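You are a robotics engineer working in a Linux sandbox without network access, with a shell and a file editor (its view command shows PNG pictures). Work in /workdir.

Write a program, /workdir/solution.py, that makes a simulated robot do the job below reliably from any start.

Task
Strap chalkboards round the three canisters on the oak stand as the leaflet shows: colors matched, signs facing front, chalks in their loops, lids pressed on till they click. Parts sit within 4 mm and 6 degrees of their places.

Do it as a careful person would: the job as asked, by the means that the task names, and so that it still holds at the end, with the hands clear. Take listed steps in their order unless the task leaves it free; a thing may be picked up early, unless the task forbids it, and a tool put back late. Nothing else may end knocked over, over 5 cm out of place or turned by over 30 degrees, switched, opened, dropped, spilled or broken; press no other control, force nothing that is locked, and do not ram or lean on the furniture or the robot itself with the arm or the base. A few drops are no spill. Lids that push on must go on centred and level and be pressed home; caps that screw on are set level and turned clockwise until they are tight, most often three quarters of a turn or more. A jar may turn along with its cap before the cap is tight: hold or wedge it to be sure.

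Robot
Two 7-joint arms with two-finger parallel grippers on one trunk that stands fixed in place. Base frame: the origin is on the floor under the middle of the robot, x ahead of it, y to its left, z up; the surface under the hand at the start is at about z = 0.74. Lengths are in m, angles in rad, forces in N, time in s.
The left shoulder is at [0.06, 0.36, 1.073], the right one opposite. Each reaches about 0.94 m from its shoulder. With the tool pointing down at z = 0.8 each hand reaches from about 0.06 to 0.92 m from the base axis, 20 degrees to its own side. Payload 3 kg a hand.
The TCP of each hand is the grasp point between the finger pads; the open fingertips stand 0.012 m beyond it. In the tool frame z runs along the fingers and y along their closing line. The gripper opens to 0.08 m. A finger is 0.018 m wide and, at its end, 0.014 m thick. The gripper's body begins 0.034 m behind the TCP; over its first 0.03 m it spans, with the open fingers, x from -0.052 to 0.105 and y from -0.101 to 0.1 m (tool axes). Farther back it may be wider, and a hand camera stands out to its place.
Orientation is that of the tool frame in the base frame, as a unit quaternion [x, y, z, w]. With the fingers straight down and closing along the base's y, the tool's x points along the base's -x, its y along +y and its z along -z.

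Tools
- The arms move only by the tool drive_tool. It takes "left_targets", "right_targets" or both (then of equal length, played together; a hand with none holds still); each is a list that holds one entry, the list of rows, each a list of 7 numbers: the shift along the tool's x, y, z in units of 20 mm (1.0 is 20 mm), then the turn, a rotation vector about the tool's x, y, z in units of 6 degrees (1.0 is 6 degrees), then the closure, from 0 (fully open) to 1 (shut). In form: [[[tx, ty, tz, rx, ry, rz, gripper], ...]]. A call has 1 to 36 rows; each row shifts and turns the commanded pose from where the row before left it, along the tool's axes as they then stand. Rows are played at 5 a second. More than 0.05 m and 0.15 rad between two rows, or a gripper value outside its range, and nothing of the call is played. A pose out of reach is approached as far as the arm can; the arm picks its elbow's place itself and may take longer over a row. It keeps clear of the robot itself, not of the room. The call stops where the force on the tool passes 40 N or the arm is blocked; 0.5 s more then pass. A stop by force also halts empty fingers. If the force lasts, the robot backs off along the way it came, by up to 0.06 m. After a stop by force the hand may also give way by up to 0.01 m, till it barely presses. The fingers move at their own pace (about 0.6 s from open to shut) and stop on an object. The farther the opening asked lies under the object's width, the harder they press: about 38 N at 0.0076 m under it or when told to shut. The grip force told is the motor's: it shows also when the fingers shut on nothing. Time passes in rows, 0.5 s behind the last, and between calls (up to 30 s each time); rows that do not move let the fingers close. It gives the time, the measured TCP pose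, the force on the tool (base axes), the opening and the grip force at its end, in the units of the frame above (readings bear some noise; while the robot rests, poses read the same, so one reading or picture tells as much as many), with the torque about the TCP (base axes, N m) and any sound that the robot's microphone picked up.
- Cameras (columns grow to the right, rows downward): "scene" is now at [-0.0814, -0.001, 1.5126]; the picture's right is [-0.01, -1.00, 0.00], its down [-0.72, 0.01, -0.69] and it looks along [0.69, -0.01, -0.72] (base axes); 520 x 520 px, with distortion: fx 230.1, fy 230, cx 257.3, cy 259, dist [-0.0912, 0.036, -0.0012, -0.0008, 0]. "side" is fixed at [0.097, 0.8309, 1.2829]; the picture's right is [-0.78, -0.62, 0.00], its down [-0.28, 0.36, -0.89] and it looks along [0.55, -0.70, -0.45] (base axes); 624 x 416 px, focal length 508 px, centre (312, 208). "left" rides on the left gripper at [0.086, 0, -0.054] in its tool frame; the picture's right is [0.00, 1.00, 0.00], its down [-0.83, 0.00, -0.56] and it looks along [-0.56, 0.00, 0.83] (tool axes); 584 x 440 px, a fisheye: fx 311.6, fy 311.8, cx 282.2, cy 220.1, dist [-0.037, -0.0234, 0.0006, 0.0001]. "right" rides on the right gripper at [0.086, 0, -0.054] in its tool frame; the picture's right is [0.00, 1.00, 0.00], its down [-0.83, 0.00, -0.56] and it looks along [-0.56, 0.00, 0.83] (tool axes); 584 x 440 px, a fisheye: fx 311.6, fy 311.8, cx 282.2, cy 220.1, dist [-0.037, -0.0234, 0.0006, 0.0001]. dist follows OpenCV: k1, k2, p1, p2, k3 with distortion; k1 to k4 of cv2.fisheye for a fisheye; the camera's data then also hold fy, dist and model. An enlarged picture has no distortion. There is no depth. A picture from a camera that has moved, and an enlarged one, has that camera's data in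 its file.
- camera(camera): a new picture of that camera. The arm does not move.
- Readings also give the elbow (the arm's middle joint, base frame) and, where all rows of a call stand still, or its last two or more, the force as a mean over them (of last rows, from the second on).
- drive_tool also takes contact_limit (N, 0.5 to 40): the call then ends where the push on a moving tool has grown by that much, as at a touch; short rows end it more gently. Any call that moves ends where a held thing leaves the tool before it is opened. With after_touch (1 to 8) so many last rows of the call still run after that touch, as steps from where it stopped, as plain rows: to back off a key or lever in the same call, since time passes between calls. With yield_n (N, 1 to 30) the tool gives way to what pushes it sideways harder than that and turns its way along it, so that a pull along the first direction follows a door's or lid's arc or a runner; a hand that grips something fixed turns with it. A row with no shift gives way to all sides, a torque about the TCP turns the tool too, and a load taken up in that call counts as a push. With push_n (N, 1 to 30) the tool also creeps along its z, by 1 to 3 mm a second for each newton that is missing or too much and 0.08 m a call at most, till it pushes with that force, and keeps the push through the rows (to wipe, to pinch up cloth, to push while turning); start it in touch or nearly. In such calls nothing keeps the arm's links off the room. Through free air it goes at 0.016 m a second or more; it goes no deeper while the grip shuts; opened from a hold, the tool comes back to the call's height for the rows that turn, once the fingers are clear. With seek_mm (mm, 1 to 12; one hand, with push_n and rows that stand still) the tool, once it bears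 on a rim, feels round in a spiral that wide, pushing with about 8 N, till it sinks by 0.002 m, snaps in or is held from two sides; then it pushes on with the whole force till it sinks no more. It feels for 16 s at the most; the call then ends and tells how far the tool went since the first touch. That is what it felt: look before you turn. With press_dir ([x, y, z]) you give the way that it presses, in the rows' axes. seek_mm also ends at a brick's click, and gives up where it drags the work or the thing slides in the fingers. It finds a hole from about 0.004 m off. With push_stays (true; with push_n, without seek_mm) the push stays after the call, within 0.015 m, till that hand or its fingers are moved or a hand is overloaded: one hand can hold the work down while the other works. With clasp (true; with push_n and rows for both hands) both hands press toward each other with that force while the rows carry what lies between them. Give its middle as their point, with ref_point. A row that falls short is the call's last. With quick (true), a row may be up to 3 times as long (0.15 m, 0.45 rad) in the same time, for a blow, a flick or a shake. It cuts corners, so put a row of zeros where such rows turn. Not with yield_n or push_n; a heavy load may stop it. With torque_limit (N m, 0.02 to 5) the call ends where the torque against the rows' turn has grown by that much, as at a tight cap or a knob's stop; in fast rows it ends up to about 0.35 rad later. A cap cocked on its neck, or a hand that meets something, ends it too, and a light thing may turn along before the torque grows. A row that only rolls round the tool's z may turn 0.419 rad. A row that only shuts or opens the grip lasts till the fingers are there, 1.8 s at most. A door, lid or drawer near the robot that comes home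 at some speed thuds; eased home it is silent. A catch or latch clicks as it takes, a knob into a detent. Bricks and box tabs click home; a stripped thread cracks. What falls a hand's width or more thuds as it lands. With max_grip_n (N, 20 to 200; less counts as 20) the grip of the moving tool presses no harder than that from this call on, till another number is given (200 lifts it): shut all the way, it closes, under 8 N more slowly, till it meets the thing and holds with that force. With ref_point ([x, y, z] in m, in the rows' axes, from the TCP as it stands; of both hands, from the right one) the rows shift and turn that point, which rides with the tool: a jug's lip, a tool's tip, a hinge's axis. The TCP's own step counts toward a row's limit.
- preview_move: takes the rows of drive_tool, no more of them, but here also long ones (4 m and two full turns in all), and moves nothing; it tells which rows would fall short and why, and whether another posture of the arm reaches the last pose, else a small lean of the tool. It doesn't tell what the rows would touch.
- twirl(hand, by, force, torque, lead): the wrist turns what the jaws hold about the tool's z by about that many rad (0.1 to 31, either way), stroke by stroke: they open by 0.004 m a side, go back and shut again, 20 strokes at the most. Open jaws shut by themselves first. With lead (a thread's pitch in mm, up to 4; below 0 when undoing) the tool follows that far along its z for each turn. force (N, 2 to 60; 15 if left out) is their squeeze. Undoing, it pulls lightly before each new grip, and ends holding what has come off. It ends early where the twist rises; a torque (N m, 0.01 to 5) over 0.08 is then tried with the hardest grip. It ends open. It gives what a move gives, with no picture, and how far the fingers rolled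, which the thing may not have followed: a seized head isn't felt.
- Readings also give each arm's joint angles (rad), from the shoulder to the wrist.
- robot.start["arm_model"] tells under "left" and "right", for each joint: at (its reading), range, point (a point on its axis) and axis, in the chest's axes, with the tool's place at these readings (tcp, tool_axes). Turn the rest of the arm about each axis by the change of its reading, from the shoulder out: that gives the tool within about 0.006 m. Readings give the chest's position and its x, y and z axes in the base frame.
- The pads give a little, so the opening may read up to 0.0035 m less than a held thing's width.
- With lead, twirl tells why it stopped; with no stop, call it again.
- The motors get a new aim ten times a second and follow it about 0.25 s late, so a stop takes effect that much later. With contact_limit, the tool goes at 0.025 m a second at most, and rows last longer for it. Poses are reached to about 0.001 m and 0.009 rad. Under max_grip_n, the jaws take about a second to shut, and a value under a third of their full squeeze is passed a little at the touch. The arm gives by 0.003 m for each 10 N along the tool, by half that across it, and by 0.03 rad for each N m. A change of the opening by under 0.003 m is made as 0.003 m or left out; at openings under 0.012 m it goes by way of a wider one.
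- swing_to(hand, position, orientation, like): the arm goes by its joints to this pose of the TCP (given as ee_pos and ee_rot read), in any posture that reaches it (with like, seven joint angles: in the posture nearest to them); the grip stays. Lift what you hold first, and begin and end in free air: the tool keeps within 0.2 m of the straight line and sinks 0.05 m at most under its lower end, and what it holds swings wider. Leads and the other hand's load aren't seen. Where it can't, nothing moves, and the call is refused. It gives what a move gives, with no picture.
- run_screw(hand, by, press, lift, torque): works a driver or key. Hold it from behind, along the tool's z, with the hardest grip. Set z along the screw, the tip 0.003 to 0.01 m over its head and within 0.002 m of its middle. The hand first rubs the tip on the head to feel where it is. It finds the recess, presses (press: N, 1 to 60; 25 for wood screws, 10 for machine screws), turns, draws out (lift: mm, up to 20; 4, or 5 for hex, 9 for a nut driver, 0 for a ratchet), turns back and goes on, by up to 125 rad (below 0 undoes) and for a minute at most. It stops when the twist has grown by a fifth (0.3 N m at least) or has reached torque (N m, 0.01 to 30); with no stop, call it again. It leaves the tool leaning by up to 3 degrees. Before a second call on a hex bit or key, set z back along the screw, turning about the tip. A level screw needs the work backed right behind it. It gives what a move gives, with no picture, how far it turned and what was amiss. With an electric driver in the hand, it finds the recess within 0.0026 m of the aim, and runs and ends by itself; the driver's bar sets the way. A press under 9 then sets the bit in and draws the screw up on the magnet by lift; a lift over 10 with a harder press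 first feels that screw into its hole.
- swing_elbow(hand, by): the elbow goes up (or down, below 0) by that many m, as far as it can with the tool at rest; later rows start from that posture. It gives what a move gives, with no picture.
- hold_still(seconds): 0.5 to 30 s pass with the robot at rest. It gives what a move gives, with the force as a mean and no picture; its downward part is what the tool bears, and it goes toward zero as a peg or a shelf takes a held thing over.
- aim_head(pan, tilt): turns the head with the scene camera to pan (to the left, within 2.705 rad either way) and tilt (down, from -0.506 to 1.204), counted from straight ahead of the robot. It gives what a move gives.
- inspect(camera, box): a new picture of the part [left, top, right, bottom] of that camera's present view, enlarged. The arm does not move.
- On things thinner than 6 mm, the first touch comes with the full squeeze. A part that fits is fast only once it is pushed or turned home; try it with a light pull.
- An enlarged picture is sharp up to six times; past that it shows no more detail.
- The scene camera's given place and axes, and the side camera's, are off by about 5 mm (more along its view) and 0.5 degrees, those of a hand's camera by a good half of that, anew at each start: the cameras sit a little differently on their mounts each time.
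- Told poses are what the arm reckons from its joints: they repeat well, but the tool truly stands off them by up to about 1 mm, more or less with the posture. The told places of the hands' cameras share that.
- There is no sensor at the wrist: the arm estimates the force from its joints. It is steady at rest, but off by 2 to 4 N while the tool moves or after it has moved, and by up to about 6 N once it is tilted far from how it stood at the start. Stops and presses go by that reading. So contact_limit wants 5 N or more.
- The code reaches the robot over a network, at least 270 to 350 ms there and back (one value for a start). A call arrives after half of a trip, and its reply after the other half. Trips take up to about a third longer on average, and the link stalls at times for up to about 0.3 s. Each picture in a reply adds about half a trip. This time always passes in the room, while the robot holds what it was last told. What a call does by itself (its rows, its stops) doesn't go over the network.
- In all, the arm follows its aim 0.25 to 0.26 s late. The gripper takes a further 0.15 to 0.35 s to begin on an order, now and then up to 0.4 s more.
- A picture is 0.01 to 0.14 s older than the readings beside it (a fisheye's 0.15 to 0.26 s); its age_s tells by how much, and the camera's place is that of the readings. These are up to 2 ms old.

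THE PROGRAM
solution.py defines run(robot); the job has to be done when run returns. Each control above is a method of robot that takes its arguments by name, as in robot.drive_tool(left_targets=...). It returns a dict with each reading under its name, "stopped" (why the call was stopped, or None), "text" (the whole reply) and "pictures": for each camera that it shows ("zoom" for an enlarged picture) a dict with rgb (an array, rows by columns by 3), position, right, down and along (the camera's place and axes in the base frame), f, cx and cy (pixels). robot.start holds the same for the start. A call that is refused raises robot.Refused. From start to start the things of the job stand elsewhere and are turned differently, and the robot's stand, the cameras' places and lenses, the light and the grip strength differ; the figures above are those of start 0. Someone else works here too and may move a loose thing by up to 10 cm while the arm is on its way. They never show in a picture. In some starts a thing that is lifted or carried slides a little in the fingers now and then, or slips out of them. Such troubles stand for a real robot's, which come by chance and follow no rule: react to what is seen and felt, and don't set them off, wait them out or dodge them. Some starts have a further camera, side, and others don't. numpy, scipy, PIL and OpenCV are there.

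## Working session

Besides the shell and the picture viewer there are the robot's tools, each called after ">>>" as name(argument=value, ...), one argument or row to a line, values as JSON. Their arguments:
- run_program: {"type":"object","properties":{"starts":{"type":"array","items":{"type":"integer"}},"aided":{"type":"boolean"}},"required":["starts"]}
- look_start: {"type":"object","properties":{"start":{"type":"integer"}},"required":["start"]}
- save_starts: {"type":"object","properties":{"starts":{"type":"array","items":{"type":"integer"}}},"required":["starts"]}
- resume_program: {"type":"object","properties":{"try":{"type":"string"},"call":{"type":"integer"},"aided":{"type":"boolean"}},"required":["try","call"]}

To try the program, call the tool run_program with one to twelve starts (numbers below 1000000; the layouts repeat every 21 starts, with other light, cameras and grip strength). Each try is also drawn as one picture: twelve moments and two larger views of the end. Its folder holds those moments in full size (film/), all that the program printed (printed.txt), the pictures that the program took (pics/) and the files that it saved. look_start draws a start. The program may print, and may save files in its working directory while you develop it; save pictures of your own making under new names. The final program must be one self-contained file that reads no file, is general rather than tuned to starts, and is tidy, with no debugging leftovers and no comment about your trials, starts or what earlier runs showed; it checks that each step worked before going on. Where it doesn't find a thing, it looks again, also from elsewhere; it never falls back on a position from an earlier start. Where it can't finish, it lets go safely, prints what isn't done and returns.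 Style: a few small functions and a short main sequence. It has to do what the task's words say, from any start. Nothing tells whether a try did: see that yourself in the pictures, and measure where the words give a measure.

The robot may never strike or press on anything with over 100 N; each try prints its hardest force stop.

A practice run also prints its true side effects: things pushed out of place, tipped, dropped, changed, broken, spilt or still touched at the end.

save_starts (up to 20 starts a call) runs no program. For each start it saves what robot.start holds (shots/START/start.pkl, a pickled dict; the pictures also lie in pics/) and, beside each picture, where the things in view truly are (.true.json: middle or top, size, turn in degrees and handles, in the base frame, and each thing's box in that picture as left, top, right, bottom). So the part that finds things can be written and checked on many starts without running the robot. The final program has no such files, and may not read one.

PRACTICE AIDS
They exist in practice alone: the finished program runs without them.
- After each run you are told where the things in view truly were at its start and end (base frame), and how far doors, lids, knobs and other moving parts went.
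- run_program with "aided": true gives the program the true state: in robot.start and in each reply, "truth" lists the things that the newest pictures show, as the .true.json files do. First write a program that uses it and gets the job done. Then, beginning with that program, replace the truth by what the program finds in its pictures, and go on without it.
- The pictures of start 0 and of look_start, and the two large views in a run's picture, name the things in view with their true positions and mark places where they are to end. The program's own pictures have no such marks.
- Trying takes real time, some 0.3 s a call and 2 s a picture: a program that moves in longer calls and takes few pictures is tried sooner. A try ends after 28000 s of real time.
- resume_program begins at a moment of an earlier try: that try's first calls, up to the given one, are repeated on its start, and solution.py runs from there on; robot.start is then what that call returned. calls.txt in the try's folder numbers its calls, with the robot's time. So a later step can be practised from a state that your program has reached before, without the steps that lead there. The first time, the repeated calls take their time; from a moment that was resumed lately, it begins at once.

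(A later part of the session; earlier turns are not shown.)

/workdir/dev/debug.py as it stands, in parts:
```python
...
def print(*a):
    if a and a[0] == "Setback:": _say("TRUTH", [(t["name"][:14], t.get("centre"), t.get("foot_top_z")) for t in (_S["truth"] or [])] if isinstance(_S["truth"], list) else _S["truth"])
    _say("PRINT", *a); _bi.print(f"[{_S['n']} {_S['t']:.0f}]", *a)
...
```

```bash
cd /workdir && cat src/5_find.py src/6_job.py
```

```text
# ---------------------------------------------------------------- knowing where things are

CONFIRMED = 0.5
RESTING = (6, 6, 0.7, 0.4, 0.4, 6)


class Cell:
    """The robot and what it knows of the table."""

    def __init__(self, robot):
        self.arms = [Arm(robot, "left"), Arm(robot, "right")]
        robot.aim_head(pan=0.0, tilt=0.75)
        self.head, self.views, self.level = Camera(robot, "scene"), [], 740.0
        self.parts = canister_set()
        self.stand = self.parts[0]

    def scene(self, skip=None):
        """The solids on the table, with the rack and the chalk holder but without the part to skip."""
        things = [(p.solids, p.pose) for p in self.parts if p is not skip]
        things += [(p.kind.support, p.pose if p.taken_from is None else p.taken_from) for p in self.parts]
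        return [(solids, pose) for solids, pose in things if solids and pose is not None]

    def twins(self, part):
        """The parts just like this one that are not yet in place, itself included."""
        return [p for p in self.parts if p.kind is part.kind and p.colour == part.colour and not p.placed]

    def bare(self, points):
        """Whether the head camera saw the bare table top at all these points."""
        return np.max([view.read(view.colours, PALE, view.project(points)) for view in self.views], 0).min() > 0.5

    def route(self, start, goal, height, girth=105):
        """Up to the height, across and down; the way across keeps all within girth of the tool off the leaflet."""
        ends = [shift(z=max(height - pose[2, 3], 0)) @ pose for pose in (start, goal)]
        limit = (700 if self.stand.pose is None else self.stand.pose[0, 3]) + 85 - girth if distance(*ends) > 60 else np.inf
        return [ends[0], *(shift(x=min(limit - pose[0, 3], 0)) @ pose for pose in ends), ends[1], goal]

    def travel(self, arm, goal):
        way = self.route(arm.aim, goal, self.level + 235)
        if distance(arm.tcp, arm.home) < 10:
            arm.swing(way[2])
            way = way[3:]
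        arm.go(*way)

    def bring(self, arm, goal, part, hold):
        """Carries a part gently, and no higher than the things on its way demand."""
        body = np.concatenate([PALM_POINTS, lattice(finger_solids(arm.gap), 12), carry(hold, lattice(part.solids, 12))])
        girth, others = np.linalg.norm(body[:, :2], axis=1).max(), self.scene(part)
        corners = self.route(arm.aim, goal, 0, girth)
        poses = [pose for start, end in zip(corners, corners[1:]) for pose in arm.line(start, end, 20)]
        height = max((pose[2, 3] + depth for pose in poses for depth in depths(carry(pose, body), others, 14)), default=0)
        arm.go(*self.route(arm.aim, goal, height, girth), step=28)

    def park(self):
        for arm in self.arms:
            if distance(arm.tcp, arm.home) > 10:
                arm.go(*self.route(arm.aim, arm.home, self.level + 235)[:2])
                arm.swing(arm.home)


def sightings(cell, part, views):
    return [(part, view, cell.scene(part) + view.foreground) for view in views]


def refine(cell, part, views, slack=RESTING, frame=None, by_colour=False):
    """Corrects a part's pose if the pictures confirm it near there; gives the confirmed share of its edges, else 0."""
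    before = part.pose
    reach = int(np.clip(5 / views[0].pixel_size(before[:3, 3]), 6, 16))
    share = fit(sightings(cell, part, views), before if frame is None else frame, slack, reach=reach, by_colour=by_colour)
    if share < CONFIRMED:
        part.pose = before
    return share * (share >= CONFIRMED)


def find(cell, part, views, low=(300, -900), high=(1100, 750), slack=RESTING):
    """Searches the pictures for a part; its pose becomes None if it isn't there."""
    taken = [p.pose for p in cell.parts if p is not part and p.kind is part.kind and p.pose is not None]
    others = [(p.solids, p.pose) for p in cell.parts if p is not part and p.pose is not None]
    guesses = [guess for view in views for guess in search(part, view, cell.level + part.kind.height, low, high)]
    guesses = [(score, pose) for score, pose in guesses if all(distance(pose, other) > 28 for other in taken)
               and not covered(np.array([[*pose[:2, 3], cell.level]]), others, -4)]
    best, best_pose = 0, None
    for score, part.pose in sorted(guesses, key=lambda guess: -guess[0])[:6]:
        share = refine(cell, part, views, slack, by_colour=True)
        if share and share + score / 2 > best:
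            best, best_pose = share + score / 2, part.pose
    part.pose = best_pose
    return best > 0


def photograph_table(cell):
    cell.park()
    told = camera_pose(cell.head.lens)
    cell.views = [cell.head.zoom(told, np.array([700, y, cell.level]), 340) for y in (380, -70, -520)]


def survey(cell):
    """Looks the table over with the head camera: checks each loose part, and searches for those that are gone."""
    photograph_table(cell)
    loose, stand_was = [p for p in cell.parts if p is cell.stand or not p.placed], cell.stand.pose
    for part in loose:
        if part.pose is not None and not refine(cell, part, cell.views, by_colour=True):
            part.pose = None
    for part in loose:
        if part.pose is None:
            find(cell, part, cell.views)
    if stand_was is not None:
        if cell.stand.pose is None or np.abs(to_step(inverse(stand_was) @ cell.stand.pose)).max() < 2:
            cell.stand.pose = stand_was


def look_from(cell, arm, point, rotation, away, radius, aside=0):
    """Points the hand's camera at a point from a distance, or a little past it, and takes a picture."""
    pose = rotation.copy()
    pose[:3, 3] = point - carry(pose @ arm.eye, np.array([aside, 0, away])) + pose[:3, 3]
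    if distance(arm.tcp, pose) > 250:
        cell.travel(arm, pose)
    else:
        arm.go(pose)
    return arm.look(point, radius)


def sweep(cell, part):
    """Searches for a part with the hands' cameras, which see behind what hides it from the head."""
    for arm in cell.arms:
        for x, y in product((560, 780), (40, 360)):
            point = np.array([x, y * arm.sign, cell.level])
            view = look_from(cell, arm, point, turn(z=bearing(point - arm.shoulder)) @ DOWN, 360, 400)
            if find(cell, part, [view]):
                return
        cell.park()
    raise Setback(f"the {part.name} was not found")


def calibrate_hand(cell, arm, attempt):
    """Finds how the hand's camera sits on its mount by looking at one part from several sides; gives that part."""
    marks = [p for p in cell.parts if p.kind in (CANISTER, STRAP) and p.pose is not None]
    if not marks:
        raise Setback("there is nothing to calibrate on")
    marks.sort(key=lambda p: np.linalg.norm(p.pose[:3, 3] - arm.shoulder - [480, 0, 0]))
    mark = marks[attempt % min(len(marks), 2)]
    arm.opening, views = 80, []
    for yaw, roll, lean, away, aside in ((-30, 0, -14, 230, 0), (-80, 0, 24, 210, 0), (-10, 0, 15, 200, 110), (-10, 0, 15, 200, -110),
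                                         (0, 22, 8, 220, 0), (30, -22, 8, 220, 0), (90, 0, 24, 170, 0)):
        point = carry(mark.pose, mark.middle)
        facing = turn(z=bearing(point - arm.shoulder) - arm.sign * (yaw + 20))
        views.append(look_from(cell, arm, point, facing @ DOWN @ turn(roll, lean), away, 70, aside))
        if len(views) == 1 and not find(cell, mark, views, point[:2] - 40, point[:2] + 40, (8, 8, 8, 0.6, 0.6, 6)):
            raise Setback(f"the {mark.name} was not where it had been seen")
    for reach in (24, 6):
        share = fit(sightings(cell, mark, views), mark.pose, (20, 20, 20, 0.3, 0.3, 10), (3, 3, 4, 0.4, 0.4, 0.4), reach)
    if share < 0.6:
        raise Setback(f"the {arm.side} camera's pictures do not agree")
    return mark


def calibrate(cell, attempt):
    """Sets the three cameras and the table's height right against the arms' own readings."""
    for camera in (cell.head, *(arm.camera for arm in cell.arms)):
        camera.mount = np.eye(4)
    survey(cell)
    marks = []
    for arm in cell.arms:
        marks.append(calibrate_hand(cell, arm, attempt))
        cell.park()
    cell.level = np.mean([mark.pose[2, 3] for mark in marks])
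    for part in cell.parts:
        if part not in marks:
            part.pose = None
    seen = [sighting for mark in marks for sighting in sightings(cell, mark, cell.views)]
    for reach in (18, 6):
        share = fit(seen, np.eye(4), (0,) * 6, (5, 5, 8, 0.5, 0.5, 0.5), reach)
    if share < CONFIRMED:
        raise Setback("the head camera does not agree with the hands' cameras")
    return True


# ---------------------------------------------------------------- moving parts

def holding(arm, grasp):
    return grasp.width - min(4, grasp.width - 1.2) < arm.gap < grasp.width + 3


def look_at(arm, part, pose=None):
    pose = part.pose if pose is None else pose
    return arm.look(carry(pose, part.middle), min(part.radius + 12, 130))


def feel_toward(arm, goal, within):
    """Moves slowly to a pose and makes sure of arriving; tells whether the way was free."""
    for _ in range(4):
        if arm.move(goal, step=5, contact_limit=7):
            return False
        if np.abs(to_step(inverse(goal) @ arm.tcp)).max() < within:
            break
    return True


def pick(cell, part, plan):
    """Measures the part from close by and takes it; gives its pose in the hand."""
    arm, grasp, views = plan.arm, plan.grasp, []
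    part.pose, arm.opening = plan.start, grasp.width + JAW_ROOM
    if part.kind is BOARD:
        views.append(look_from(cell, arm, part.pose[:3, 3], part.pose @ turn(z=90) @ DOWN @ turn(y=-10), 170, 60))
        arm.go(shift(z=60) @ part.pose @ grasp.pose)
    else:
        cell.travel(arm, shift(z=60) @ part.pose @ grasp.pose)
    views.append(look_at(arm, part))
    leaning = (4, 4, 0.7, 1.5, 1.5, 6) if part.kind.support else RESTING
    if not refine(cell, part, views, leaning):
        raise Setback(f"the {part.name} is not where it was seen")
    tcp = part.pose @ grasp.pose
    arm.go(shift(z=26) @ tcp, within=0.8)
    if not feel_toward(arm, tcp, 1.5) and distance(arm.tcp, tcp) > 3:
        raise Setback(f"the fingers met something above the {part.name}")
    x, _, z, _, pivot, _ = to_step(inverse(arm.tcp) @ tcp)
    arm.grip(0)
    if not holding(arm, grasp):
        raise Setback(f"the fingers did not get the {part.name}")
    part.inserted = False
    if part.taken_from is None:
        part.taken_from = part.pose
    return from_step([x, 0, z, 0, pivot, 0]) @ inverse(grasp.pose)


def measure_in_hand(cell, arm, part, hold):
    """The part's pose in the hand. It may have slid down or pivoted between the fingers, which is believed only if
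    the picture fits that clearly better."""
    view, best, best_hold = look_at(arm, part, arm.tcp @ hold), 0, hold
    guesses = [(0, 0, 0, (0.6, 0.8, 0.6, 0.7, 1.2, 0.6)), *((slide, 0, 0.06, (0.6, 0.8, 3, 0.7, 1.2, 0.6)) for slide in (2, 6, 10)),
               *((slide, pivot, 0.2, (3, 0.8, 3, 0.7, 6, 0.6)) for slide, pivot in product((0, 5, 10), (0, 8, -8, 16, -16, 26, -26)))]
    for slide, pivot, doubt, slack in guesses:
        if best < 0.85 - doubt:
            part.pose = shift(z=-slide) @ arm.tcp @ turn(y=pivot) @ hold
            share = refine(cell, part, [view], slack, arm.tcp)
            if share - doubt > best:
                best, best_hold = share - doubt, inverse(arm.tcp) @ part.pose
    return best_hold


def lower(arm, tcp, entry):
    """Slides the held part down into its place; tells whether it got all the way."""
    if feel_toward(arm, shift(z=entry + 4) @ tcp, 0.45):
        arm.move(shift(z=-1.5) @ tcp, step=2, contact_limit=6)
    return arm.tcp[2, 3] < tcp[2, 3] + 3


def press(arm):
    """Presses a lid down, harder and harder, until it clicks."""
    for force in (21, 27, 33, 40):
        if not arm.clicked:
            arm.move(shift(z=-40) @ arm.aim, step=1.2, contact_limit=force)
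    return arm.clicked


def measure_host(cell, arm, host, goal):
    view = arm.look(goal[:3, 3], 130) if host is cell.stand else look_at(arm, host)
    return refine(cell, host, [view], (4, 4, 1, 0.6, 0.6, 3))


def square_up(arm, strap):
    """Turns a strap that has come to face aside back to the front, by the part that is held in it."""
    angle = bearing(strap.error()[:2, 0])
    if abs(angle) > 2:
        back = strap.pose @ turn(z=-angle) @ inverse(strap.pose)
        if feel_toward(arm, back @ arm.aim, 0.8):
            strap.pose = back @ strap.pose


def place(cell, part, plan, host, hold):
    """Measures the held part and its host from one standpoint and sets the one on the other, or on the table.
    If it catches, it is tried again, and then a little to each side. Tells whether it went in."""
    arm, goal, kind = plan.arm, plan.goal, part.kind
    entry, seat = kind.entry * bool(host or kind.support), inverse(host.pose) @ goal if host else None
    for attempt, nudge in enumerate(((0, 0), (0, 0), (1.6, 0), (-1.6, 0), (0, 1), (0, -1))):
        hover = goal @ shift(*kind.hover) @ inverse(hold)
        if attempt:
            arm.go(shift(z=max(hover[2, 3] - arm.aim[2, 3], 0)) @ arm.aim, hover, step=8)
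        else:
            cell.bring(arm, hover, part, hold)
        if not holding(arm, plan.grasp):
            raise Setback(f"the {part.name} slipped out of the fingers")
        hold = measure_in_hand(cell, arm, part, hold)
        if host:
            if not measure_host(cell, arm, host, goal):
                return False
            goal = host.pose @ seat
        arm.clicked, tcp = False, goal @ inverse(hold)
        tcp[:2, 3] += tcp[:2, :2] @ nudge
        if lower(arm, tcp, entry) and (kind is not LID or not host or press(arm)):
            if host and host.kind is STRAP:
                square_up(arm, host)
            part.pose = shift(z=-kind.drop) @ host.pose @ seat if host else goal
            return True
    return False


def let_go(arm, grasp):
    arm.grip(grasp.width + JAW_ROOM)
    arm.go(shift(z=5) @ arm.aim, shift(z=55) @ arm.aim, step=15)


def accept(part):
    """Counts a part as placed if it was put into its place and has just been seen there."""
    if part.inserted and part.pose is not None:
        if part.round:
            part.pose = part.pose @ turn(z=-bearing(part.error()[:2, 0]))
        offset = np.linalg.norm(carry(part.error(), part.middle) - part.middle)
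        tilt, yaw = np.degrees(np.arccos(min(part.error()[2, 2], 1))), abs(bearing(part.error()[:2, 0]))
        part.mark(offset < 3.5 and tilt < 5 and yaw < 4)
    return part.placed


def lift_and_place(cell, part, plan, host, hold):
    """Tells whether the part is down at its goal; a setback is passed on only when the hand is empty."""
    try:
        plan.arm.go(shift(z=5) @ plan.arm.aim, shift(z=45) @ plan.arm.aim, step=12)
        return place(cell, part, plan, host, hold)
    except Setback as setback:
        if not holding(plan.arm, plan.grasp):
            raise
        print("Setback:", setback)
        return False


def move_part(cell, part, plan, host):
    """Takes a part and sets it down as planned; if that fails, it is put back."""
    try:
        hold = pick(cell, part, plan)
        back = plan._replace(goal=part.pose)
        if not lift_and_place(cell, part, plan, host, hold):
            lift_and_place(cell, part, back, None, hold)
            raise Setback(f"the {part.name} would not go into its place")
    finally:
        let_go(plan.arm, plan.grasp)
    part.inserted = bool(host) and host is part.host
    if host:
        seat = inverse(host.pose) @ part.pose
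        measure_host(cell, plan.arm, host, part.pose)
        part.pose = host.pose @ seat
    if refine(cell, part, [look_at(plan.arm, part)], (2, 2, 1.5, 2, 2, 3)):
        accept(part)


def choose_twin(cell, part, goal):
    """Of several parts that are alike, the one that is easiest to bring to the goal becomes this part."""
    twins = [twin for twin in cell.twins(part) if twin.pose is not None]
    other = min(twins, key=lambda twin: plan_move(cell, twin, twin.pose, goal).cost) if len(twins) > 1 else twins[0]
    part.pose, part.taken_from, other.pose, other.taken_from = other.pose, other.taken_from, part.pose, part.taken_from


def advance(cell, part):
    """Looks the table over and makes the next move that brings the part to its place; tells whether it is there."""
    survey(cell)
    if accept(part):
        return True
    if all(twin.pose is None for twin in cell.twins(part)):
        sweep(cell, part)
    if part is cell.stand:
        part.placed = part.pose[0, 1] > 0
        goal = part.pose @ turn(z=180)
    else:
        goal = shift(z=part.kind.drop) @ part.host.pose @ part.seat
    if not part.placed:
        choose_twin(cell, part, goal)
        plan, host = plan_part(cell, part, goal)
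        if plan.arm is None:
            raise Setback(f"no hand can take the {part.name} to its place")
        move_part(cell, part, plan, host)
    return part.placed


def persist(robot, action, tries):
    """Repeats an action until it tells of success."""
    for attempt in range(tries):
        try:
            if action(attempt):
                return True
        except (Setback, robot.Refused) as setback:
            print("Setback:", setback)
    return False


def run(robot):
    cell = Cell(robot)
    if persist(robot, lambda attempt: calibrate(cell, attempt), 6):
        for part in cell.parts:
            if part.host is None or part.host.placed:
                persist(robot, lambda _: advance(cell, part), 8)
    persist(robot, lambda _: cell.park() or True, 3)
    left = [part.name for part in cell.parts if not part.placed]
    print("Not done: " + ", ".join(left) if left else "The set is complete.")
```

```bash
cd /workdir && cat dev/debug.py dev/show.py dev/build.sh dev/sum.py dev/off.py dev/sub.py dev/plantest.py; cat dev/ev.sh dev/top.sh dev/slips.sh; ls runs/014_start15 | head -20
```

```text
# ======== development only: logging
import time as _time, pickle as _pickle, traceback as _tb, os as _os, builtins as _bi
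np.set_printoptions(precision=2, suppress=True, linewidth=200)
_LOG = open("log.txt", "w"); _S = {"t": 0, "n": 0, "k": 0, "truth": {}, "cpu": 0}
def _say(*a):
    _bi.print(f"[{_S['n']:3d} {_S['t']:6.1f}]", *a, file=_LOG); _LOG.flush()
def print(*a):
    if a and a[0] == "Setback:": _say("TRUTH", [(t["name"][:14], t.get("centre"), t.get("foot_top_z")) for t in (_S["truth"] or [])] if isinstance(_S["truth"], list) else _S["truth"])
    _say("PRINT", *a); _bi.print(f"[{_S['n']} {_S['t']:.0f}]", *a)
class _Robot:
    def __init__(s, r): s._r = r; s.start = r.start; s.Refused = r.Refused
    def __getattr__(s, name):
        def call(**kw):
            try: r = getattr(s._r, name)(**kw)
            except s.Refused as e: _say("PRINT REFUSED", name, e); raise
            _S["n"] += 1; _S["t"] = r.get("t", _S["t"])
            if r.get("truth"): _S["truth"] = r["truth"]
            if name == "drive_tool":
                h = "left" if "left_targets" in kw else "right"
                extra = [l for l in r["text"].split("\n") if l and not l.startswith(("left", "right", "chest", "head", "t:", "stop"))]
                _say("   drive", h[0], len(kw[h + "_targets"][0]), np.array(r[h + "_ee_pos"]) * 1e3, "F", np.array(r[h + "_contact_force"]), "gap %.1f" % (r[h + "_finger_gap"] * 1e3), np.array(r[h + "_joint angles"]).round(1) if len(kw[h + "_targets"][0]) > 9 and "contact_limit" not in kw else "",
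                     {k: v for k, v in kw.items() if "targets" not in k} or "", "STOP " + str(r["stopped"])[11:75] if r["stopped"] else "", extra or "")
            if name == "swing_to": _say("   SWING", kw["hand"], np.array(r[kw["hand"] + "_ee_pos"]) * 1e3, np.array(r[kw["hand"] + "_joint angles"]).round(1), np.array(kw["like"]).round(1), r["stopped"] or "")
            return r
        return call
_vinit = View.__init__
def _view_init(s, picture, camera, foreground=()):
    _vinit(s, picture, camera, foreground); s.rgb = picture["rgb"]; s.n = _S["n"]
    s.raw = {k: v for k, v in picture.items()}
    _os.makedirs("v", exist_ok=True); cv2.imwrite(f"v/{s.n}.png", s.rgb[..., ::-1])
View.__init__ = _view_init
_fit = fit
def fit(sg, frame, slack, mount_slack=(0,) * 6, reach=8, **kw):
    p0 = sg[0][0].pose; m0 = sg[0][1].camera.mount
    share = _fit(sg, frame, slack, mount_slack, reach, **kw)
    p, v = sg[0][:2]; head = v.camera.name == "scene"; _S["k"] += 1
    rec = dict(k=_S["k"], kind=p.kind.name, colour=p.colour, name=p.name, before=p0, after=p.pose, frame=frame, slack=slack, reach=reach, share=share, mount=m0, cam=v.camera.name, white=v.camera.white,
               views=[(x[1].n, {k: a for k, a in x[1].raw.items() if k != "rgb"}, [([tuple(s) for s in so], po) for so, po in x[2]]) for x in sg])
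    if not head or share < 0.6 and _S.get("tracking"):
        with open("fits.pkl", "ab") as f: _pickle.dump(rec, f)
        _say(f" fit#{_S['k']}", p.name, v.camera.name, [x[1].n for x in sg], "share %.2f" % share, "moved", to_step(inverse(frame) @ p.pose @ inverse(p0) @ frame), "at", to_step(p.pose))
    if any(mount_slack): _say(" mount", v.camera.name, to_step(v.camera.mount), "share %.2f" % share)
    return share
def _wrap(name, after=None):
    f = globals()[name]
    def g(*a, **kw):
        t = _time.process_time(); r = f(*a, **kw)
        _say(name.upper(), *[x.name for x in a if isinstance(x, Part)], *(after(r, *a) if after else ()), "cpu %.1f" % (_time.process_time() - t)); return r
    globals()[name] = g
_wrap("survey", lambda r, c: [" ".join("%s:%s" % (p.name[:2] + p.name[-6:-1].split("(")[-1][:1], "None" if p.pose is None else "%.0f,%.0f,%.0f" % tuple(to_step(p.pose)[[0, 1, 5]])) for p in c.parts if not p.placed or p is c.stand)])
_wrap("find", lambda r, c, p, *a: [r, None if p.pose is None else to_step(p.pose)])
_wrap("plan_part", lambda r, c, p, g: ["cost %.1f" % r[0].cost, r[0].arm and r[0].arm.side, r[0].grasp and (r[0].grasp.width, round(np.degrees(np.arcsin(r[0].grasp.pose[2, 0])))), "on", r[1] and r[1].name, "goal", to_step(r[0].goal)])
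_wrap("lower", lambda r, arm, tcp, e: [r, "off", to_step(shift(*arm.tcp[:3, 3]) @ inverse(shift(*tcp[:3, 3])))[:3]])
_wrap("measure_in_hand", lambda r, c, arm, p, h: ["change", to_step(r @ inverse(h))])
_accept = accept
def accept(p):
    r = _accept(p)
    if p.inserted and p.pose is not None: _say("MISFIT", p.name, "%.2f" % np.linalg.norm(carry(p.error(), p.middle) - p.middle), r, to_step(p.error()))
    return r
_persist = persist
def persist(robot, action, tries): return _persist(robot, action, min(tries, globals().get("_TRIES", 99)))
_run = run
def run(robot):
    _R = _Robot(robot)
    try: _run(_R)
    except Exception: print(_tb.format_exc())
    _say("FINAL", [(t["name"], t["centre"], t["yaw"], t.get("tilt")) for t in _R.camera(camera="scene").get("truth", [])])
    _say("END cpu", _time.process_time())
# show.py RUNDIR [-c cols] [-s size] [-k] [-r] fitnumbers...  overlays of logged fits -> /tmp/a.png ; -r refit with present code, -k colour classes too, -n no overlay
exec(open('/workdir/dev/off.py').read())
KINDS={k.name:k for k in (STAND,CANISTER,STRAP,BOARD,LID,CHALK)}
def records(run):
    out={}
    with open(run+'/fits.pkl','rb') as f:
        while True:
            try: r=pickle.load(f); out[r['k']]=r
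            except EOFError: return out
def rebuild(run,r,pose='after'):
    kind=KINDS[r['kind']]; c=r['colour'] if kind.colour is None else GREEN
    p=Part(kind,c); p.pose=r[pose]; cam=Cam(); cam.mount=r['mount']; cam.name=r['cam']; cam.white=r.get('white',cam.white); sg=[]
    for n,raw,scene in r['views']:
        rgb=cv2.imread(f'{run}/v/{n}.png')[...,::-1].copy()
        v=View(dict(raw,rgb=rgb),cam); v.rgb=rgb; v.n=n
        sg.append((p,v,[([Solid(*s) for s in so],po) for so,po in scene]))
    return p,sg
if __name__=='__main__':
    import argparse
    a=argparse.ArgumentParser(); a.add_argument('run'); a.add_argument('ks',nargs='+',type=int); a.add_argument('-c',type=int,default=3); a.add_argument('-s',type=int,default=520)
    for f in 'krnb': a.add_argument('-'+f,action='store_true')
    a=a.parse_args(); R=records(a.run); ims=[]
    for k in a.ks:
        r=R[k]; p,sg=rebuild(a.run,r,'before' if a.r or a.b else 'after')
        if a.r: print(k,r['name'],'%.2f -> %.2f'%(r['share'],fit(sg,r['frame'],r['slack'],reach=r['reach'])),to_step(p.pose))
        for _,v,sc in sg:
            im=v.rgb.copy() if a.n else overlay(v,[p],sc,k=2); cv2.putText(im,f"{k} {r['share']:.2f}",(8,40),0,1.3,(255,255,0),2); ims.append(im)
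            if a.k: ims.append(classes(v))
    sheet(ims,min(a.c,len(ims)),a.s)
#!/bin/sh
# build.sh            -> final program;  build.sh debug [extra.py] -> with logging
cd /workdir; cat src/[1-9]_*.py > solution.py
[ "$1" = debug ] && cat dev/debug.py $2 >> solution.py
python3 -m pyflakes solution.py 2>/dev/null; python3 -c "import solution" && wc -l solution.py
# sum.py RUNS... : per run one line of anything unusual, and the final true errors in the stand's frame
import sys,re,ast,numpy as np
for run in sys.argv[1:]:
    o=[]; cur=''; worst=0; fin=''
    for l in open(run+'/log.txt'):
        n=l[1:l.index(' ',4 if l[1]==' ' else 1)].strip() if l[0]=='[' else ''; l=l[l.find(']')+1:].strip()
        if l.startswith('PLAN'):
            m=re.match(r'PLAN_PART (\w+) ?\(?(\w?)',l); cur=f'{m[1][:6]}-{m[2]}'
        elif l.startswith('MISFIT'):
            if 'False' in l: o.append(f'{n} {cur} MISFIT '+re.sub(' +',' ',l.split('False')[1]))
            else: worst=max(worst,float(l.split()[3]))
        elif l.startswith('LOWER False'): o.append(f'{n} {cur} CATCH%.0f'%float(re.findall(r'[-\d.]+',l.split('off')[1])[2]))
        elif l.startswith('MEAS'):
            v=np.array(re.search(r'\[(.*)\]',l)[1].split(),float)
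            if abs(v[[0,2]]).max()>3 or abs(v[3:]).max()>4: o.append(f'{n} {cur} SLID'+str(v[[0,2,4]].round().tolist()).replace(' ','').replace('.0',''))
        elif l.startswith('PRINT') and 'complete' not in l: o.append(f'{n} {cur} !!'+('SLIP' if 'left the tool' in l else l[6:].replace('Setback: the ','')[:70]))
        elif 'STOP' in l and 'passed its limit' in l or 'blocked' in l: o.append(f'{n} {cur} FORCE')
        elif l.startswith('FINAL') and len(l)>10:
            T=ast.literal_eval(l[6:]); st=[t for t in T if 'stand' in t[0]][0]; a=np.radians(st[2]); R=np.array([[np.cos(a),np.sin(a)],[-np.sin(a),np.cos(a)]])
            nominal={'canister':(0,-4,795),'strap':(8.5,-8.4,811),'chalkboard':(0,-56.3,820),'lid':(0,-4,851),'chalk':(52.6,-4,836)}; e={}
            for name,c,yaw,tilt in T:
                k=name.split()[-1]
                if k in nominal:
                    p=R@(np.subtract(c[:2],st[1][:2])*1e3)-nominal[k][:2]; xs=[{'green':-116,'pink':0,'blue':116}[name.split()[0]]] if name.split()[0] in('green','pink','blue') else (-116,0,116)
                    d=min(np.linalg.norm([p[0]-x,p[1],c[2]*1e3-nominal[k][2]]) for x in xs); an=abs((yaw-st[2]+180)%360-180) if k in('strap','chalkboard') else 0
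                    e[k]=np.maximum(e.get(k,0),[d,an,tilt or 0])
            fin=f'{len(T)} seen; '+' '.join('%s %.1f/%d/%d'%(k[:2]+k[-1],*v) for k,v in e.items())
    print(run.split('/')[-1],'worst %.1f'%worst,fin); 
    if o: print('    ',' | '.join(o))
import sys,pickle,json,glob,time
exec(open('/workdir/src/1_model.py').read()+open('/workdir/src/2_vision.py').read())
np.set_printoptions(precision=2,suppress=True,linewidth=160)
class Cam:
    def __init__(s,m=None): s.white=np.array([160,159,150.]); s.mount=np.eye(4) if m is None else from_step(np.r_[m[:3]*1e3,np.degrees(m[3:])])
def load(f,cam):
    p=pickle.load(open(f,'rb')); v=View(p,cam); v.rgb=p['rgb']; v.name=f.split('/')[-1][:-4]; v.p=p; return v
PAL=[(0,255,0),(255,0,255),(0,128,255),(255,200,0),(255,60,0),(255,255,0),(200,255,100),(0,255,255),(255,255,255),(255,0,0)]
def overlay(v,parts,scene=(),k=1,im=None):
    im=cv2.resize(v.rgb,None,fx=k,fy=k,interpolation=cv2.INTER_CUBIC) if im is None else im
    for p in parts:
        if p.pose is None: continue
        e=predict_edges(p,v,scene)
        for u,c in zip((v.project(carry(p.pose,e.points))+.5)*k-.5,e.colours):
            cv2.circle(im,(int(u[0]*16),int(u[1]*16)),10,(255,0,0) if c[0]==c[1] else (0,255,0),-1,cv2.LINE_AA,4)
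    return im
def classes(v):
    m=v.colours; return (np.array(PAL,np.uint8)[m.argmax(0)]*m.max(0)[...,None]).astype(np.uint8)
def sheet(ims,cols,size=None,f='/tmp/a.png'):
    size=size or ims[0].shape[0]
    ims=[cv2.resize(i,(size,size),interpolation=cv2.INTER_AREA) for i in ims]; ims+=[ims[0]*0]*(-len(ims)%cols)
    cv2.imwrite(f,np.vstack([np.hstack(ims[i:i+cols]) for i in range(0,len(ims),cols)])[...,::-1])
def sub(f,a,b,n=1):
    f='/workdir/'+f; s=open(f).read(); assert s.count(a)>=1,(f,a); open(f,'w').write(s.replace(a,b) if n==0 else s.replace(a,b,n))
def between(f,a,b,new):
    f='/workdir/'+f; s=open(f).read(); i=s.index(a); j=s.index(b,i) if b else len(s); open(f,'w').write(s[:i]+new+s[j:])
import sys,time,glob; sys.path.insert(0,'/workdir/dev')
exec(''.join(open(f).read() for f in sorted(glob.glob('/workdir/src/[1-4]*.py'))))
from layouts import truth
def fake_arm(side):
    a=Arm.__new__(Arm); a.side=side; a.sign=1 if side=='left' else -1; a.shoulder=np.array([60,360*a.sign,1073.]); a.eye=shift(86,0,-54); return a
class C:
    def twins(s,p): return [q for q in s.parts if q.kind is p.kind and q.colour==p.colour and not q.placed]
    def bare(s,P): return P[:,0].min()>s.front and abs(P[:,1]-s.mid).max()<580
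    def scene(s,*skip): return [(p.solids,p.pose) for p in s.parts if p not in skip and p.pose is not None]+s.fixtures
def true_pose(t,kind):
    P=shift(t['centre'][0]*1e3,t['centre'][1]*1e3,740+kind.height)@turn(z=t['yaw'])
    return P@shift(-8.5,4.5) if kind is STRAP else P@shift(0,-3) if kind is BOARD else P
def cell(s):
    c=C(); c.parts=canister_set(); c.stand=c.parts[0]; c.level=740; c.arms=[fake_arm('left'),fake_arm('right')]; c.fixtures=[]
    T=truth(s)
    for p in c.parts:
        k=p.kind; ts=[t for t in T if t['name'].endswith(k.name) and (k.colour is not None or COLOUR_NAMES[p.colour] in t['name'])]
        if not ts: continue
        T.remove(ts[0]); p.pose=true_pose(ts[0],k)
        if k.support: c.fixtures.append((k.support,p.pose))
    c.front=min(p.pose[0,3] for p in c.parts if p.pose is not None)-65; c.mid=c.stand.pose[1,3]-30
    return c
if __name__=='__main__':
  for s in map(int,sys.argv[1:]):
    c=cell(s); out=[]; t=time.time()
    if c.stand.pose[1,0]>0: c.stand.pose=c.stand.pose@turn(z=180)
    for p in c.parts[1:]:
        goal=shift(z=p.kind.drop)@p.host.pose@p.seat
        if p.pose is None: out.append('?'); p.pose=goal; continue
        twins=[q for q in c.parts if q.kind is p.kind and q.colour==p.colour and not q.placed and q.pose is not None]
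        q=min(twins,key=lambda q:plan_move(c,q,q.pose,goal).cost) if len(twins)>1 else p; q.pose,p.pose=p.pose,q.pose
        o=''
        for k in range(3):
            pl,direct=plan_part(c,p,goal)
            o+=('%s%+03d%s/%.1f'%(pl.arm.side[0],round(np.degrees(np.arcsin(pl.grasp.pose[2,0]))),{16.8:'L',3.3:'W'}.get(pl.grasp.width,''),pl.cost)) if pl.arm else 'NONE'
            if direct is p.host: break
            p.pose=pl.goal; o+='>' if direct is None else '>>'
        out.append(o)
        p.pose=p.host.pose@p.seat; p.mark(True)
    print('%2d'%s,' | '.join(' '.join(out[i:i+3]) for i in range(0,15,3)),round(time.time()-t))
#!/bin/sh
# ev.sh RUNDIR [from to] : condensed log
f=${2:-0}; t=${3:-99999}
awk -v f=$f -v t=$t '{s=$0; sub(/^\[ */,"",s); n=s+0} n>=f && n<=t' $1/log.txt | grep -v "FIND\|scene \[" | sed "s/   */ /g; s/\[ /[/g; s/ cpu.*//; s/{'contact_limit': \([0-9]*\)}/CL\1/" | cut -c1-${W:-200}
#!/bin/sh
# top.sh RUNDIR... : one line per event of note
for r in "$@"; do echo "== $r"; grep "PRINT\|MISFIT\|LOWER False\|PLAN_PART\|heard\|SWING\|END" $r/log.txt | sed "s/   */ /g; s/\[ /[/g; s/ cpu.*//; s/ goal .*//; s/drive.*CL/CL/; s/drive.*{'contact_limit': \([0-9]*\)}.*\['/CL\1 /; s/PLAN_PART//" | cut -c1-130; done
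#!/bin/sh
for r in "$@"; do grep -v "fit#\|TRUTH" $r/log.txt | awk -v r=$r '{a[NR]=$0} /drive.*held thing left/{print "== " r; for(i=NR-2;i<=NR;i++) print a[i]; f=1} f&&/FIND|PRINT Setback: the [a-z]* \(.*not found/{print; f=0} f&&/PLAN_PART/{print "(confirmed in place)"; f=0}' | sed "s/   */ /g; s/\[ /[/g; s/ cpu.*//; s/F \[[^]]*\]//" | cut -c1-150; done
calls.txt
film
film.png
fits.pkl
log.txt
pics
printed.txt
solution.py
v
```

```bash
cd /workdir && python3 dev/sum.py runs/014_start* 2>&1 | cut -c1-220 | head -150
```

```text
014_start10 worst 1.3 16 seen; car 1.2/0/0 stp 2.2/0/0 chd 2.4/0/3 chk 1.8/0/0 lid 1.2/0/0
     276 lid-g !!SLIP | 297 lid-g CATCH5 | 299 lid-g SLID[1,5,1] | 350 lid-b !!fingers did not get the lid (blue)
014_start11 worst 1.2 16 seen; car 1.5/0/0 stp 1.8/2/0 chd 2.0/2/3 chk 3.1/0/0 lid 1.5/0/0
     118 canist-b !!REFUSED swing_to it found no way there; nothing moved | 178 strap-b !!strap (blue) is not where it was seen
014_start14 worst 1.5 16 seen; car 2.1/0/0 stp 3.2/1/0 chd 2.5/1/3 chk 2.5/0/0 lid 535.6/0/0
     325 lid-b !!left arm fell short | 335 lid-b !!lid (blue) would not go into its place | 353 lid-b !!left arm fell short | 356 lid-b SLID[3,6,-0] | 360 lid-b !!lid (blue) would not go into its place | 379 lid-b !!left
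014_start15 worst 0.0 16 seen; car 446.2/0/0 stp 328.4/14/0 chd 191.4/1/1 chk 217.4/0/0 lid 573.1/0/0
     51 stand-c !!Setback: no hand can take the stand to its place | 56 stand-c !!Setback: no hand can take the stand to its place | 59 stand-c !!Setback: no hand can take the stand to its place | 62 stand-c !!Setback: n
014_start16 worst 1.3 16 seen; car 2.1/0/0 stp 2.1/2/0 chd 142.2/10/90 chk 0.9/0/0 lid 486.9/0/0
     154 strap-p !!SLIP | 241 chalkb-g !!SLIP | 253 chalkb-g !!chalkboard (green) is not where it was seen | 265 chalkb-g !!chalkboard (green) is not where it was seen | 277 chalkb-g !!chalkboard (green) is not where it 
014_start17 worst 0.0 16 seen; car 374.2/0/0 stp 350.9/179/0 chd 303.4/158/1 chk 284.2/0/0 lid 538.2/0/0
     48 stand-c !!Setback: no hand can take the stand to its place | 51 stand-c !!Setback: no hand can take the stand to its place | 54 stand-c !!Setback: no hand can take the stand to its place | 57 stand-c !!Setback: n
014_start18 worst 0.0 16 seen; car 402.7/0/0 stp 370.0/24/0 chd 217.4/3/1 chk 234.6/0/0 lid 529.4/0/0
     48 stand-c !!Setback: no hand can take the stand to its place | 51 stand-c !!Setback: no hand can take the stand to its place | 54 stand-c !!Setback: no hand can take the stand to its place | 57 stand-c !!Setback: n
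014_start19 worst 1.6 16 seen; car 2.0/0/0 stp 3.6/1/0 chd 2.5/1/3 chk 4.4/0/0 lid 2.0/0/0
     179 strap-b FORCE
014_start22 worst 1.6 16 seen; car 2.1/0/0 stp 2.8/1/0 chd 2.1/1/3 chk 2.5/0/0 lid 2.1/0/0
     166 strap-p !!strap (pink) is not where it was seen
014_start3 worst 1.4 16 seen; car 2.0/0/0 stp 1.9/1/0 chd 2.2/1/3 chk 2.2/0/0 lid 2.0/0/0
     155 strap-p !!SLIP | 341 lid-b SLID[2,7,-0]
014_start38 worst 0.0 16 seen; car 374.2/0/0 stp 350.9/179/0 chd 303.4/158/1 chk 284.2/0/0 lid 538.2/0/0
     48 stand-c !!Setback: no hand can take the stand to its place | 51 stand-c !!Setback: no hand can take the stand to its place | 54 stand-c !!Setback: no hand can take the stand to its place | 57 stand-c !!Setback: n
014_start5 worst 1.7 16 seen; car 1.0/0/0 stp 2.3/1/0 chd 2.4/1/3 chk 1.7/0/0 lid 1.0/0/0
```

```bash
cd /workdir && grep -n "stand\|SURVEY" runs/014_start15/log.txt | cut -c1-260 | head -12; echo; grep -n "stand\|SURVEY" runs/014_start18/log.txt | cut -c1-260 | head -12; echo;  grep -n "stand\|SURVEY" runs/014_start17/log.txt | cut -c1-260 | head -8; cat dev/layouts.py; ls; ls shots | head -50
```

```text
5:[ 11   11.3] FIND stand False None cpu 5.9
21:[ 11   11.3] SURVEY sts:None cag:693,194,14 cap:817,200,13 cab:577,196,17 stg:679,-528,-103 stp:819,-400,-89 stb:674,-357,-93 chg:637,-138,-90 chp:637,71,-90 chb:637,-34,-90 lig:836,347,21 lip:587,316,25 lib:708,346,24 chg:542,-167,-15 chp:551,-246,-21 chb:
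61:[ 48  102.4] FIND stand False None cpu 5.2
76:[ 48  102.4] SURVEY sts:None cag:696,200,15 cap:821,206,13 cab:579,202,-6 stg:620,-395,-92 stp:823,-397,-89 stb:682,-527,-102 chg:640,-135,-90 chp:640,75,-90 chb:640,-30,-90 lig:839,356,21 lip:588,323,26 lib:710,354,24 chg:544,-165,-15 chp:554,-245,-21 chb:
79:[ 51  129.7]  fit#159 stand left [51] share 0.54 moved [ 0.75  1.9   0.04 -0.28 -0.07  0.8 ] at [766.15 -95.15 739.88  -0.17  -0.26  87.58]
80:[ 51  129.7]  fit#160 stand left [51] share 0.10 moved [-2.46 -0.86  0.03  0.    0.01 -0.25] at [588.79 -62.48 739.87  -0.     0.01  88.02]
81:[ 51  129.7]  fit#161 stand left [51] share 0.42 moved [ 0.8  -0.48  0.01  0.01  0.02  0.68] at [432.49  24.79 739.85  -0.01   0.03  89.8 ]
82:[ 51  129.7]  fit#162 stand left [51] share 0.46 moved [ 2.2  -0.79  0.02 -0.01 -0.02  0.17] at [432.8  110.19 739.85   0.01  -0.02  89.83]
83:[ 51  129.7] FIND stand True [766.15 -95.15 739.88  -0.17  -0.26  87.58] cpu 2.7
84:[ 51  129.7] PLAN_PART stand cost inf None None on None goal [766.15 -95.15 739.88   0.27  -0.17 -92.42] cpu 0.0
85:[ 51  129.7] TRUTH [('oak stand', [0.752, -0.094, 0.758], [0.74, 0.776]), ('green enamel c', [0.695, 0.2, 0.785], [0.74, 0.83]), ('leather strap', [0.818, -0.405, 0.749], [0.74, 0.758]), ('green bordered', [0.642, -0.134, 0.8], [0.766, 0.834]), ('yellow cha
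86:[ 51  129.7] PRINT Setback: no hand can take the stand to its place

5:[ 11   11.6] FIND stand True [749.05  40.99 739.39  -0.48   0.48 -87.27] cpu 5.7
21:[ 11   11.6] SURVEY sts:749,41,-87 cag:706,303,21 cap:836,313,19 cab:570,284,24 stg:613,-412,-111 stp:715,-239,-91 stb:895,-246,-100 chg:610,-49,-91 chp:611,160,-90 chb:611,56,-90 lig:815,460,27 lip:582,450,34 lib:695,442,30 chg:552,-161,-14 chp:554,-201,-1
60:[ 48  100.0] FIND stand True [767.86  37.05 739.7   -0.28  -0.32  93.02] cpu 5.0
74:[ 48  100.0] SURVEY sts:768,37,93 cag:704,298,21 cap:835,308,19 cab:568,279,-1 stg:615,-419,-111 stp:716,-245,-91 stb:897,-251,-99 chg:610,-54,-90 chp:611,155,-90 chb:611,51,-90 lig:813,455,27 lip:580,445,34 lib:693,437,30 chg:552,-167,-14 chp:555,-206,-18 
75:[ 48  100.0] PLAN_PART stand cost inf None None on None goal [767.86  37.05 739.7    0.31  -0.28 -86.98] cpu 0.0
76:[ 48  100.0] TRUTH [('oak stand', [0.748, 0.036, 0.758], [0.74, 0.776]), ('green enamel c', [0.705, 0.298, 0.785], [0.74, 0.83]), ('leather strap', [0.892, -0.259, 0.749], [0.74, 0.758]), ('green bordered', [0.613, -0.055, 0.8], [0.766, 0.834]), ('yellow ch
77:[ 48  100.0] PRINT Setback: no hand can take the stand to its place
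78:[ 51  100.0] SURVEY sts:768,37,93 cag:704,298,21 cap:834,308,19 cab:568,279,-1 stg:615,-419,-111 stp:716,-245,-91 stb:897,-251,-99 chg:610,-54,-90 chp:611,155,-90 chb:611,51,-90 lig:813,455,27 lip:580,445,34 lib:693,437,30 chg:552,-167,-14 chp:555,-206,-18 
79:[ 51  100.0] PLAN_PART stand cost inf None None on None goal [767.86  37.05 739.7    0.31  -0.28 -86.98] cpu 0.0
80:[ 51  100.0] TRUTH [('oak stand', [0.748, 0.036, 0.758], [0.74, 0.776]), ('green enamel c', [0.705, 0.298, 0.785], [0.74, 0.83]), ('leather strap', [0.892, -0.259, 0.749], [0.74, 0.758]), ('green bordered', [0.613, -0.055, 0.8], [0.766, 0.834]), ('yellow ch
81:[ 51  100.0] PRINT Setback: no hand can take the stand to its place
82:[ 54  100.0] SURVEY sts:768,37,93 cag:704,298,21 cap:834,308,19 cab:568,279,-1 stg:615,-419,-111 stp:716,-245,-91 stb:897,-251,-99 chg:610,-54,-90 chp:611,156,-90 chb:611,51,-90 lig:813,455,27 lip:580,445,34 lib:693,437,30 chg:552,-167,-14 chp:555,-206,-18 

5:[ 11   11.2] FIND stand True [ 764.02 -131.73  740.48   -0.25   -0.6    72.89] cpu 5.9
21:[ 11   11.2] SURVEY sts:764,-132,73 cag:707,132,10 cap:937,154,9 cab:573,143,12 stg:716,-403,-96 stp:639,-560,-90 stb:860,-401,-105 chg:574,-194,-86 chp:558,16,-86 chb:566,-89,-86 lig:833,282,17 lip:594,304,24 lib:723,298,20 chg:585,-422,-32 chp:583,-341,-2
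61:[ 48   98.2] FIND stand True [ 752.47 -135.88  740.06   -0.04   -0.19   72.81] cpu 4.1
75:[ 48   98.2] SURVEY sts:752,-136,73 cag:696,126,10 cap:922,147,9 cab:564,137,-16 stg:705,-407,-96 stp:847,-404,-105 stb:629,-563,-90 chg:565,-198,-86 chp:549,11,-86 chb:557,-93,-86 lig:820,274,17 lip:584,297,24 lib:712,290,20 chg:573,-345,-28 chp:574,-384,-
76:[ 48   98.2] PLAN_PART stand cost inf None None on None goal [ 752.47 -135.88  740.06    0.21   -0.04 -107.19] cpu 0.0
77:[ 48   98.2] TRUTH [('oak stand', [0.752, -0.135, 0.758], [0.74, 0.776]), ('green enamel c', [0.695, 0.126, 0.785], [0.74, 0.83]), ('leather strap', [0.841, -0.41, 0.749], [0.74, 0.758]), ('green bordered', [0.568, -0.197, 0.8], [0.766, 0.834]), ('yellow ch
78:[ 48   98.2] PRINT Setback: no hand can take the stand to its place
79:[ 51   98.2] SURVEY sts:752,-136,73 cag:696,126,10 cap:922,147,9 cab:564,137,-16 stg:705,-407,-96 stp:847,-404,-105 stb:629,-563,-90 chg:565,-198,-85 chp:549,11,-85 chb:557,-94,-86 lig:820,274,17 lip:584,297,24 lib:712,290,20 chg:573,-345,-28 chp:574,-384,-
import json,glob,pickle,numpy as np
def truth(s):
    th={}
    for f in glob.glob(f'/workdir/shots/{s}/pics/*.true.json'):
        for t in json.load(open(f))['things']:
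            th[(t['name'],tuple(t['centre']))]=t
    return [th[k] for k in sorted(th)]
if __name__=='__main__':
    import cv2
    W=np.full((4*400,5*400,3),255,np.uint8)
    names=set()
    for s in range(20):
        T=truth(s)
        im=np.full((400,400,3),255,np.uint8)
        def P(x,y): return (int(200-(y+0.07)*300),int(380-(x-0.0)*300))
        for sy in(.36,-.36):
            cv2.circle(im,P(.06,sy),int(.80*300),(200,200,200),1); cv2.circle(im,P(.06,sy),int(.88*300),(230,200,200),1); cv2.circle(im,P(.06,sy),4,(0,0,0),-1)
        for t in T:
            names.add((t['name'],tuple(t['size']),tuple(t['foot_top_z'])))
            n=t['name']; c=t['centre']; col=(255,100,0) if 'blue' in n else (0,160,0) if 'green' in n else (180,100,255) if 'pink' in n else (0,200,200) if 'yellow' in n else (30,80,140)
            a=np.radians(t['yaw']); u=np.array([np.cos(a),np.sin(a)]); v=np.array([-u[1],u[0]])
            if 'stand' in n or 'board' in n:
                pts=[P(*(np.array(c[:2])+u*i*t['size'][0]/2+v*j*t['size'][1]/2)) for i,j in((1,1),(1,-1),(-1,-1),(-1,1))]
                cv2.polylines(im,[np.array(pts)],True,col,1)
            else:
                cv2.circle(im,P(*c[:2]),int(t['size'][1]/2*300)+1,col,1 if 'lid' in n or 'strap' in n else -1)
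                if 'strap' in n: cv2.circle(im,P(*(np.array(c[:2])-v*0.048)),3,(0,180,220),-1)
        cv2.putText(im,str(s),(5,25),0,0.8,(0,0,0),2)
        W[400*(s//5):400*(s//5)+400,400*(s%5):400*(s%5)+400]=im
        d=pickle.load(open(f'/workdir/shots/{s}/start.pkl','rb'))
        st=[t for t in T if 'stand' in t['name']][0]
        print(s,len(T),st['centre'][:2],st['yaw'],'straps',[t['yaw'] for t in T if 'strap' in t['name']],'boards',[t['yaw'] for t in T if 'board' in t['name']][0],'side' in d['pictures'], d['pictures']['left']['f'],d['pictures']['scene']['f'])
    for n in sorted(names): print(n)
    cv2.imwrite('/tmp/a.png',W)
dev
log.txt
pics
runs
shots
solution.py
src
start0
summ.py
0
1
10
11
12
13
14
15
16
17
18
19
2
3
4
5
6
7
8
9
```

```bash
cd /workdir && ls runs/014_start15/v | head -40 | tr '\n' ' '; ls runs/014_start15/pics | head -5; cat runs/014_start15/pics/*46*.json | head -50; python3 - <<'E'
import cv2,numpy as np
ims=[cv2.imread(f'/workdir/runs/014_start{s}/v/47.png') for s in (15,18)]
print([i.shape for i in ims])
cv2.imwrite('/tmp/a.png',np.hstack(ims))
E
```

```text
10.png 11.png 14.png 16.png 18.png 20.png 22.png 24.png 26.png 31.png 33.png 35.png 37.png 39.png 41.png 43.png 46.png 47.png 48.png 51.png 54.png 55.png 56.png 57.png 58.png 59.png 60.png 61.png 62.png 63.png 64.png 65.png 9.png 000_left.json
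000_left.png
000_right.json
000_right.png
000_scene.json
{"position": [0.5873, -0.2686, 0.9404], "right": [-0.167, 0.9859, 0.0005], "down": [0.9309, 0.1576, 0.3295], "along": [0.3249, 0.0555, -0.9441], "f": 610.0, "cx": 709.4, "cy": 292.0, "age_s": 0.237}[(520, 520, 3), (520, 520, 3)]
```

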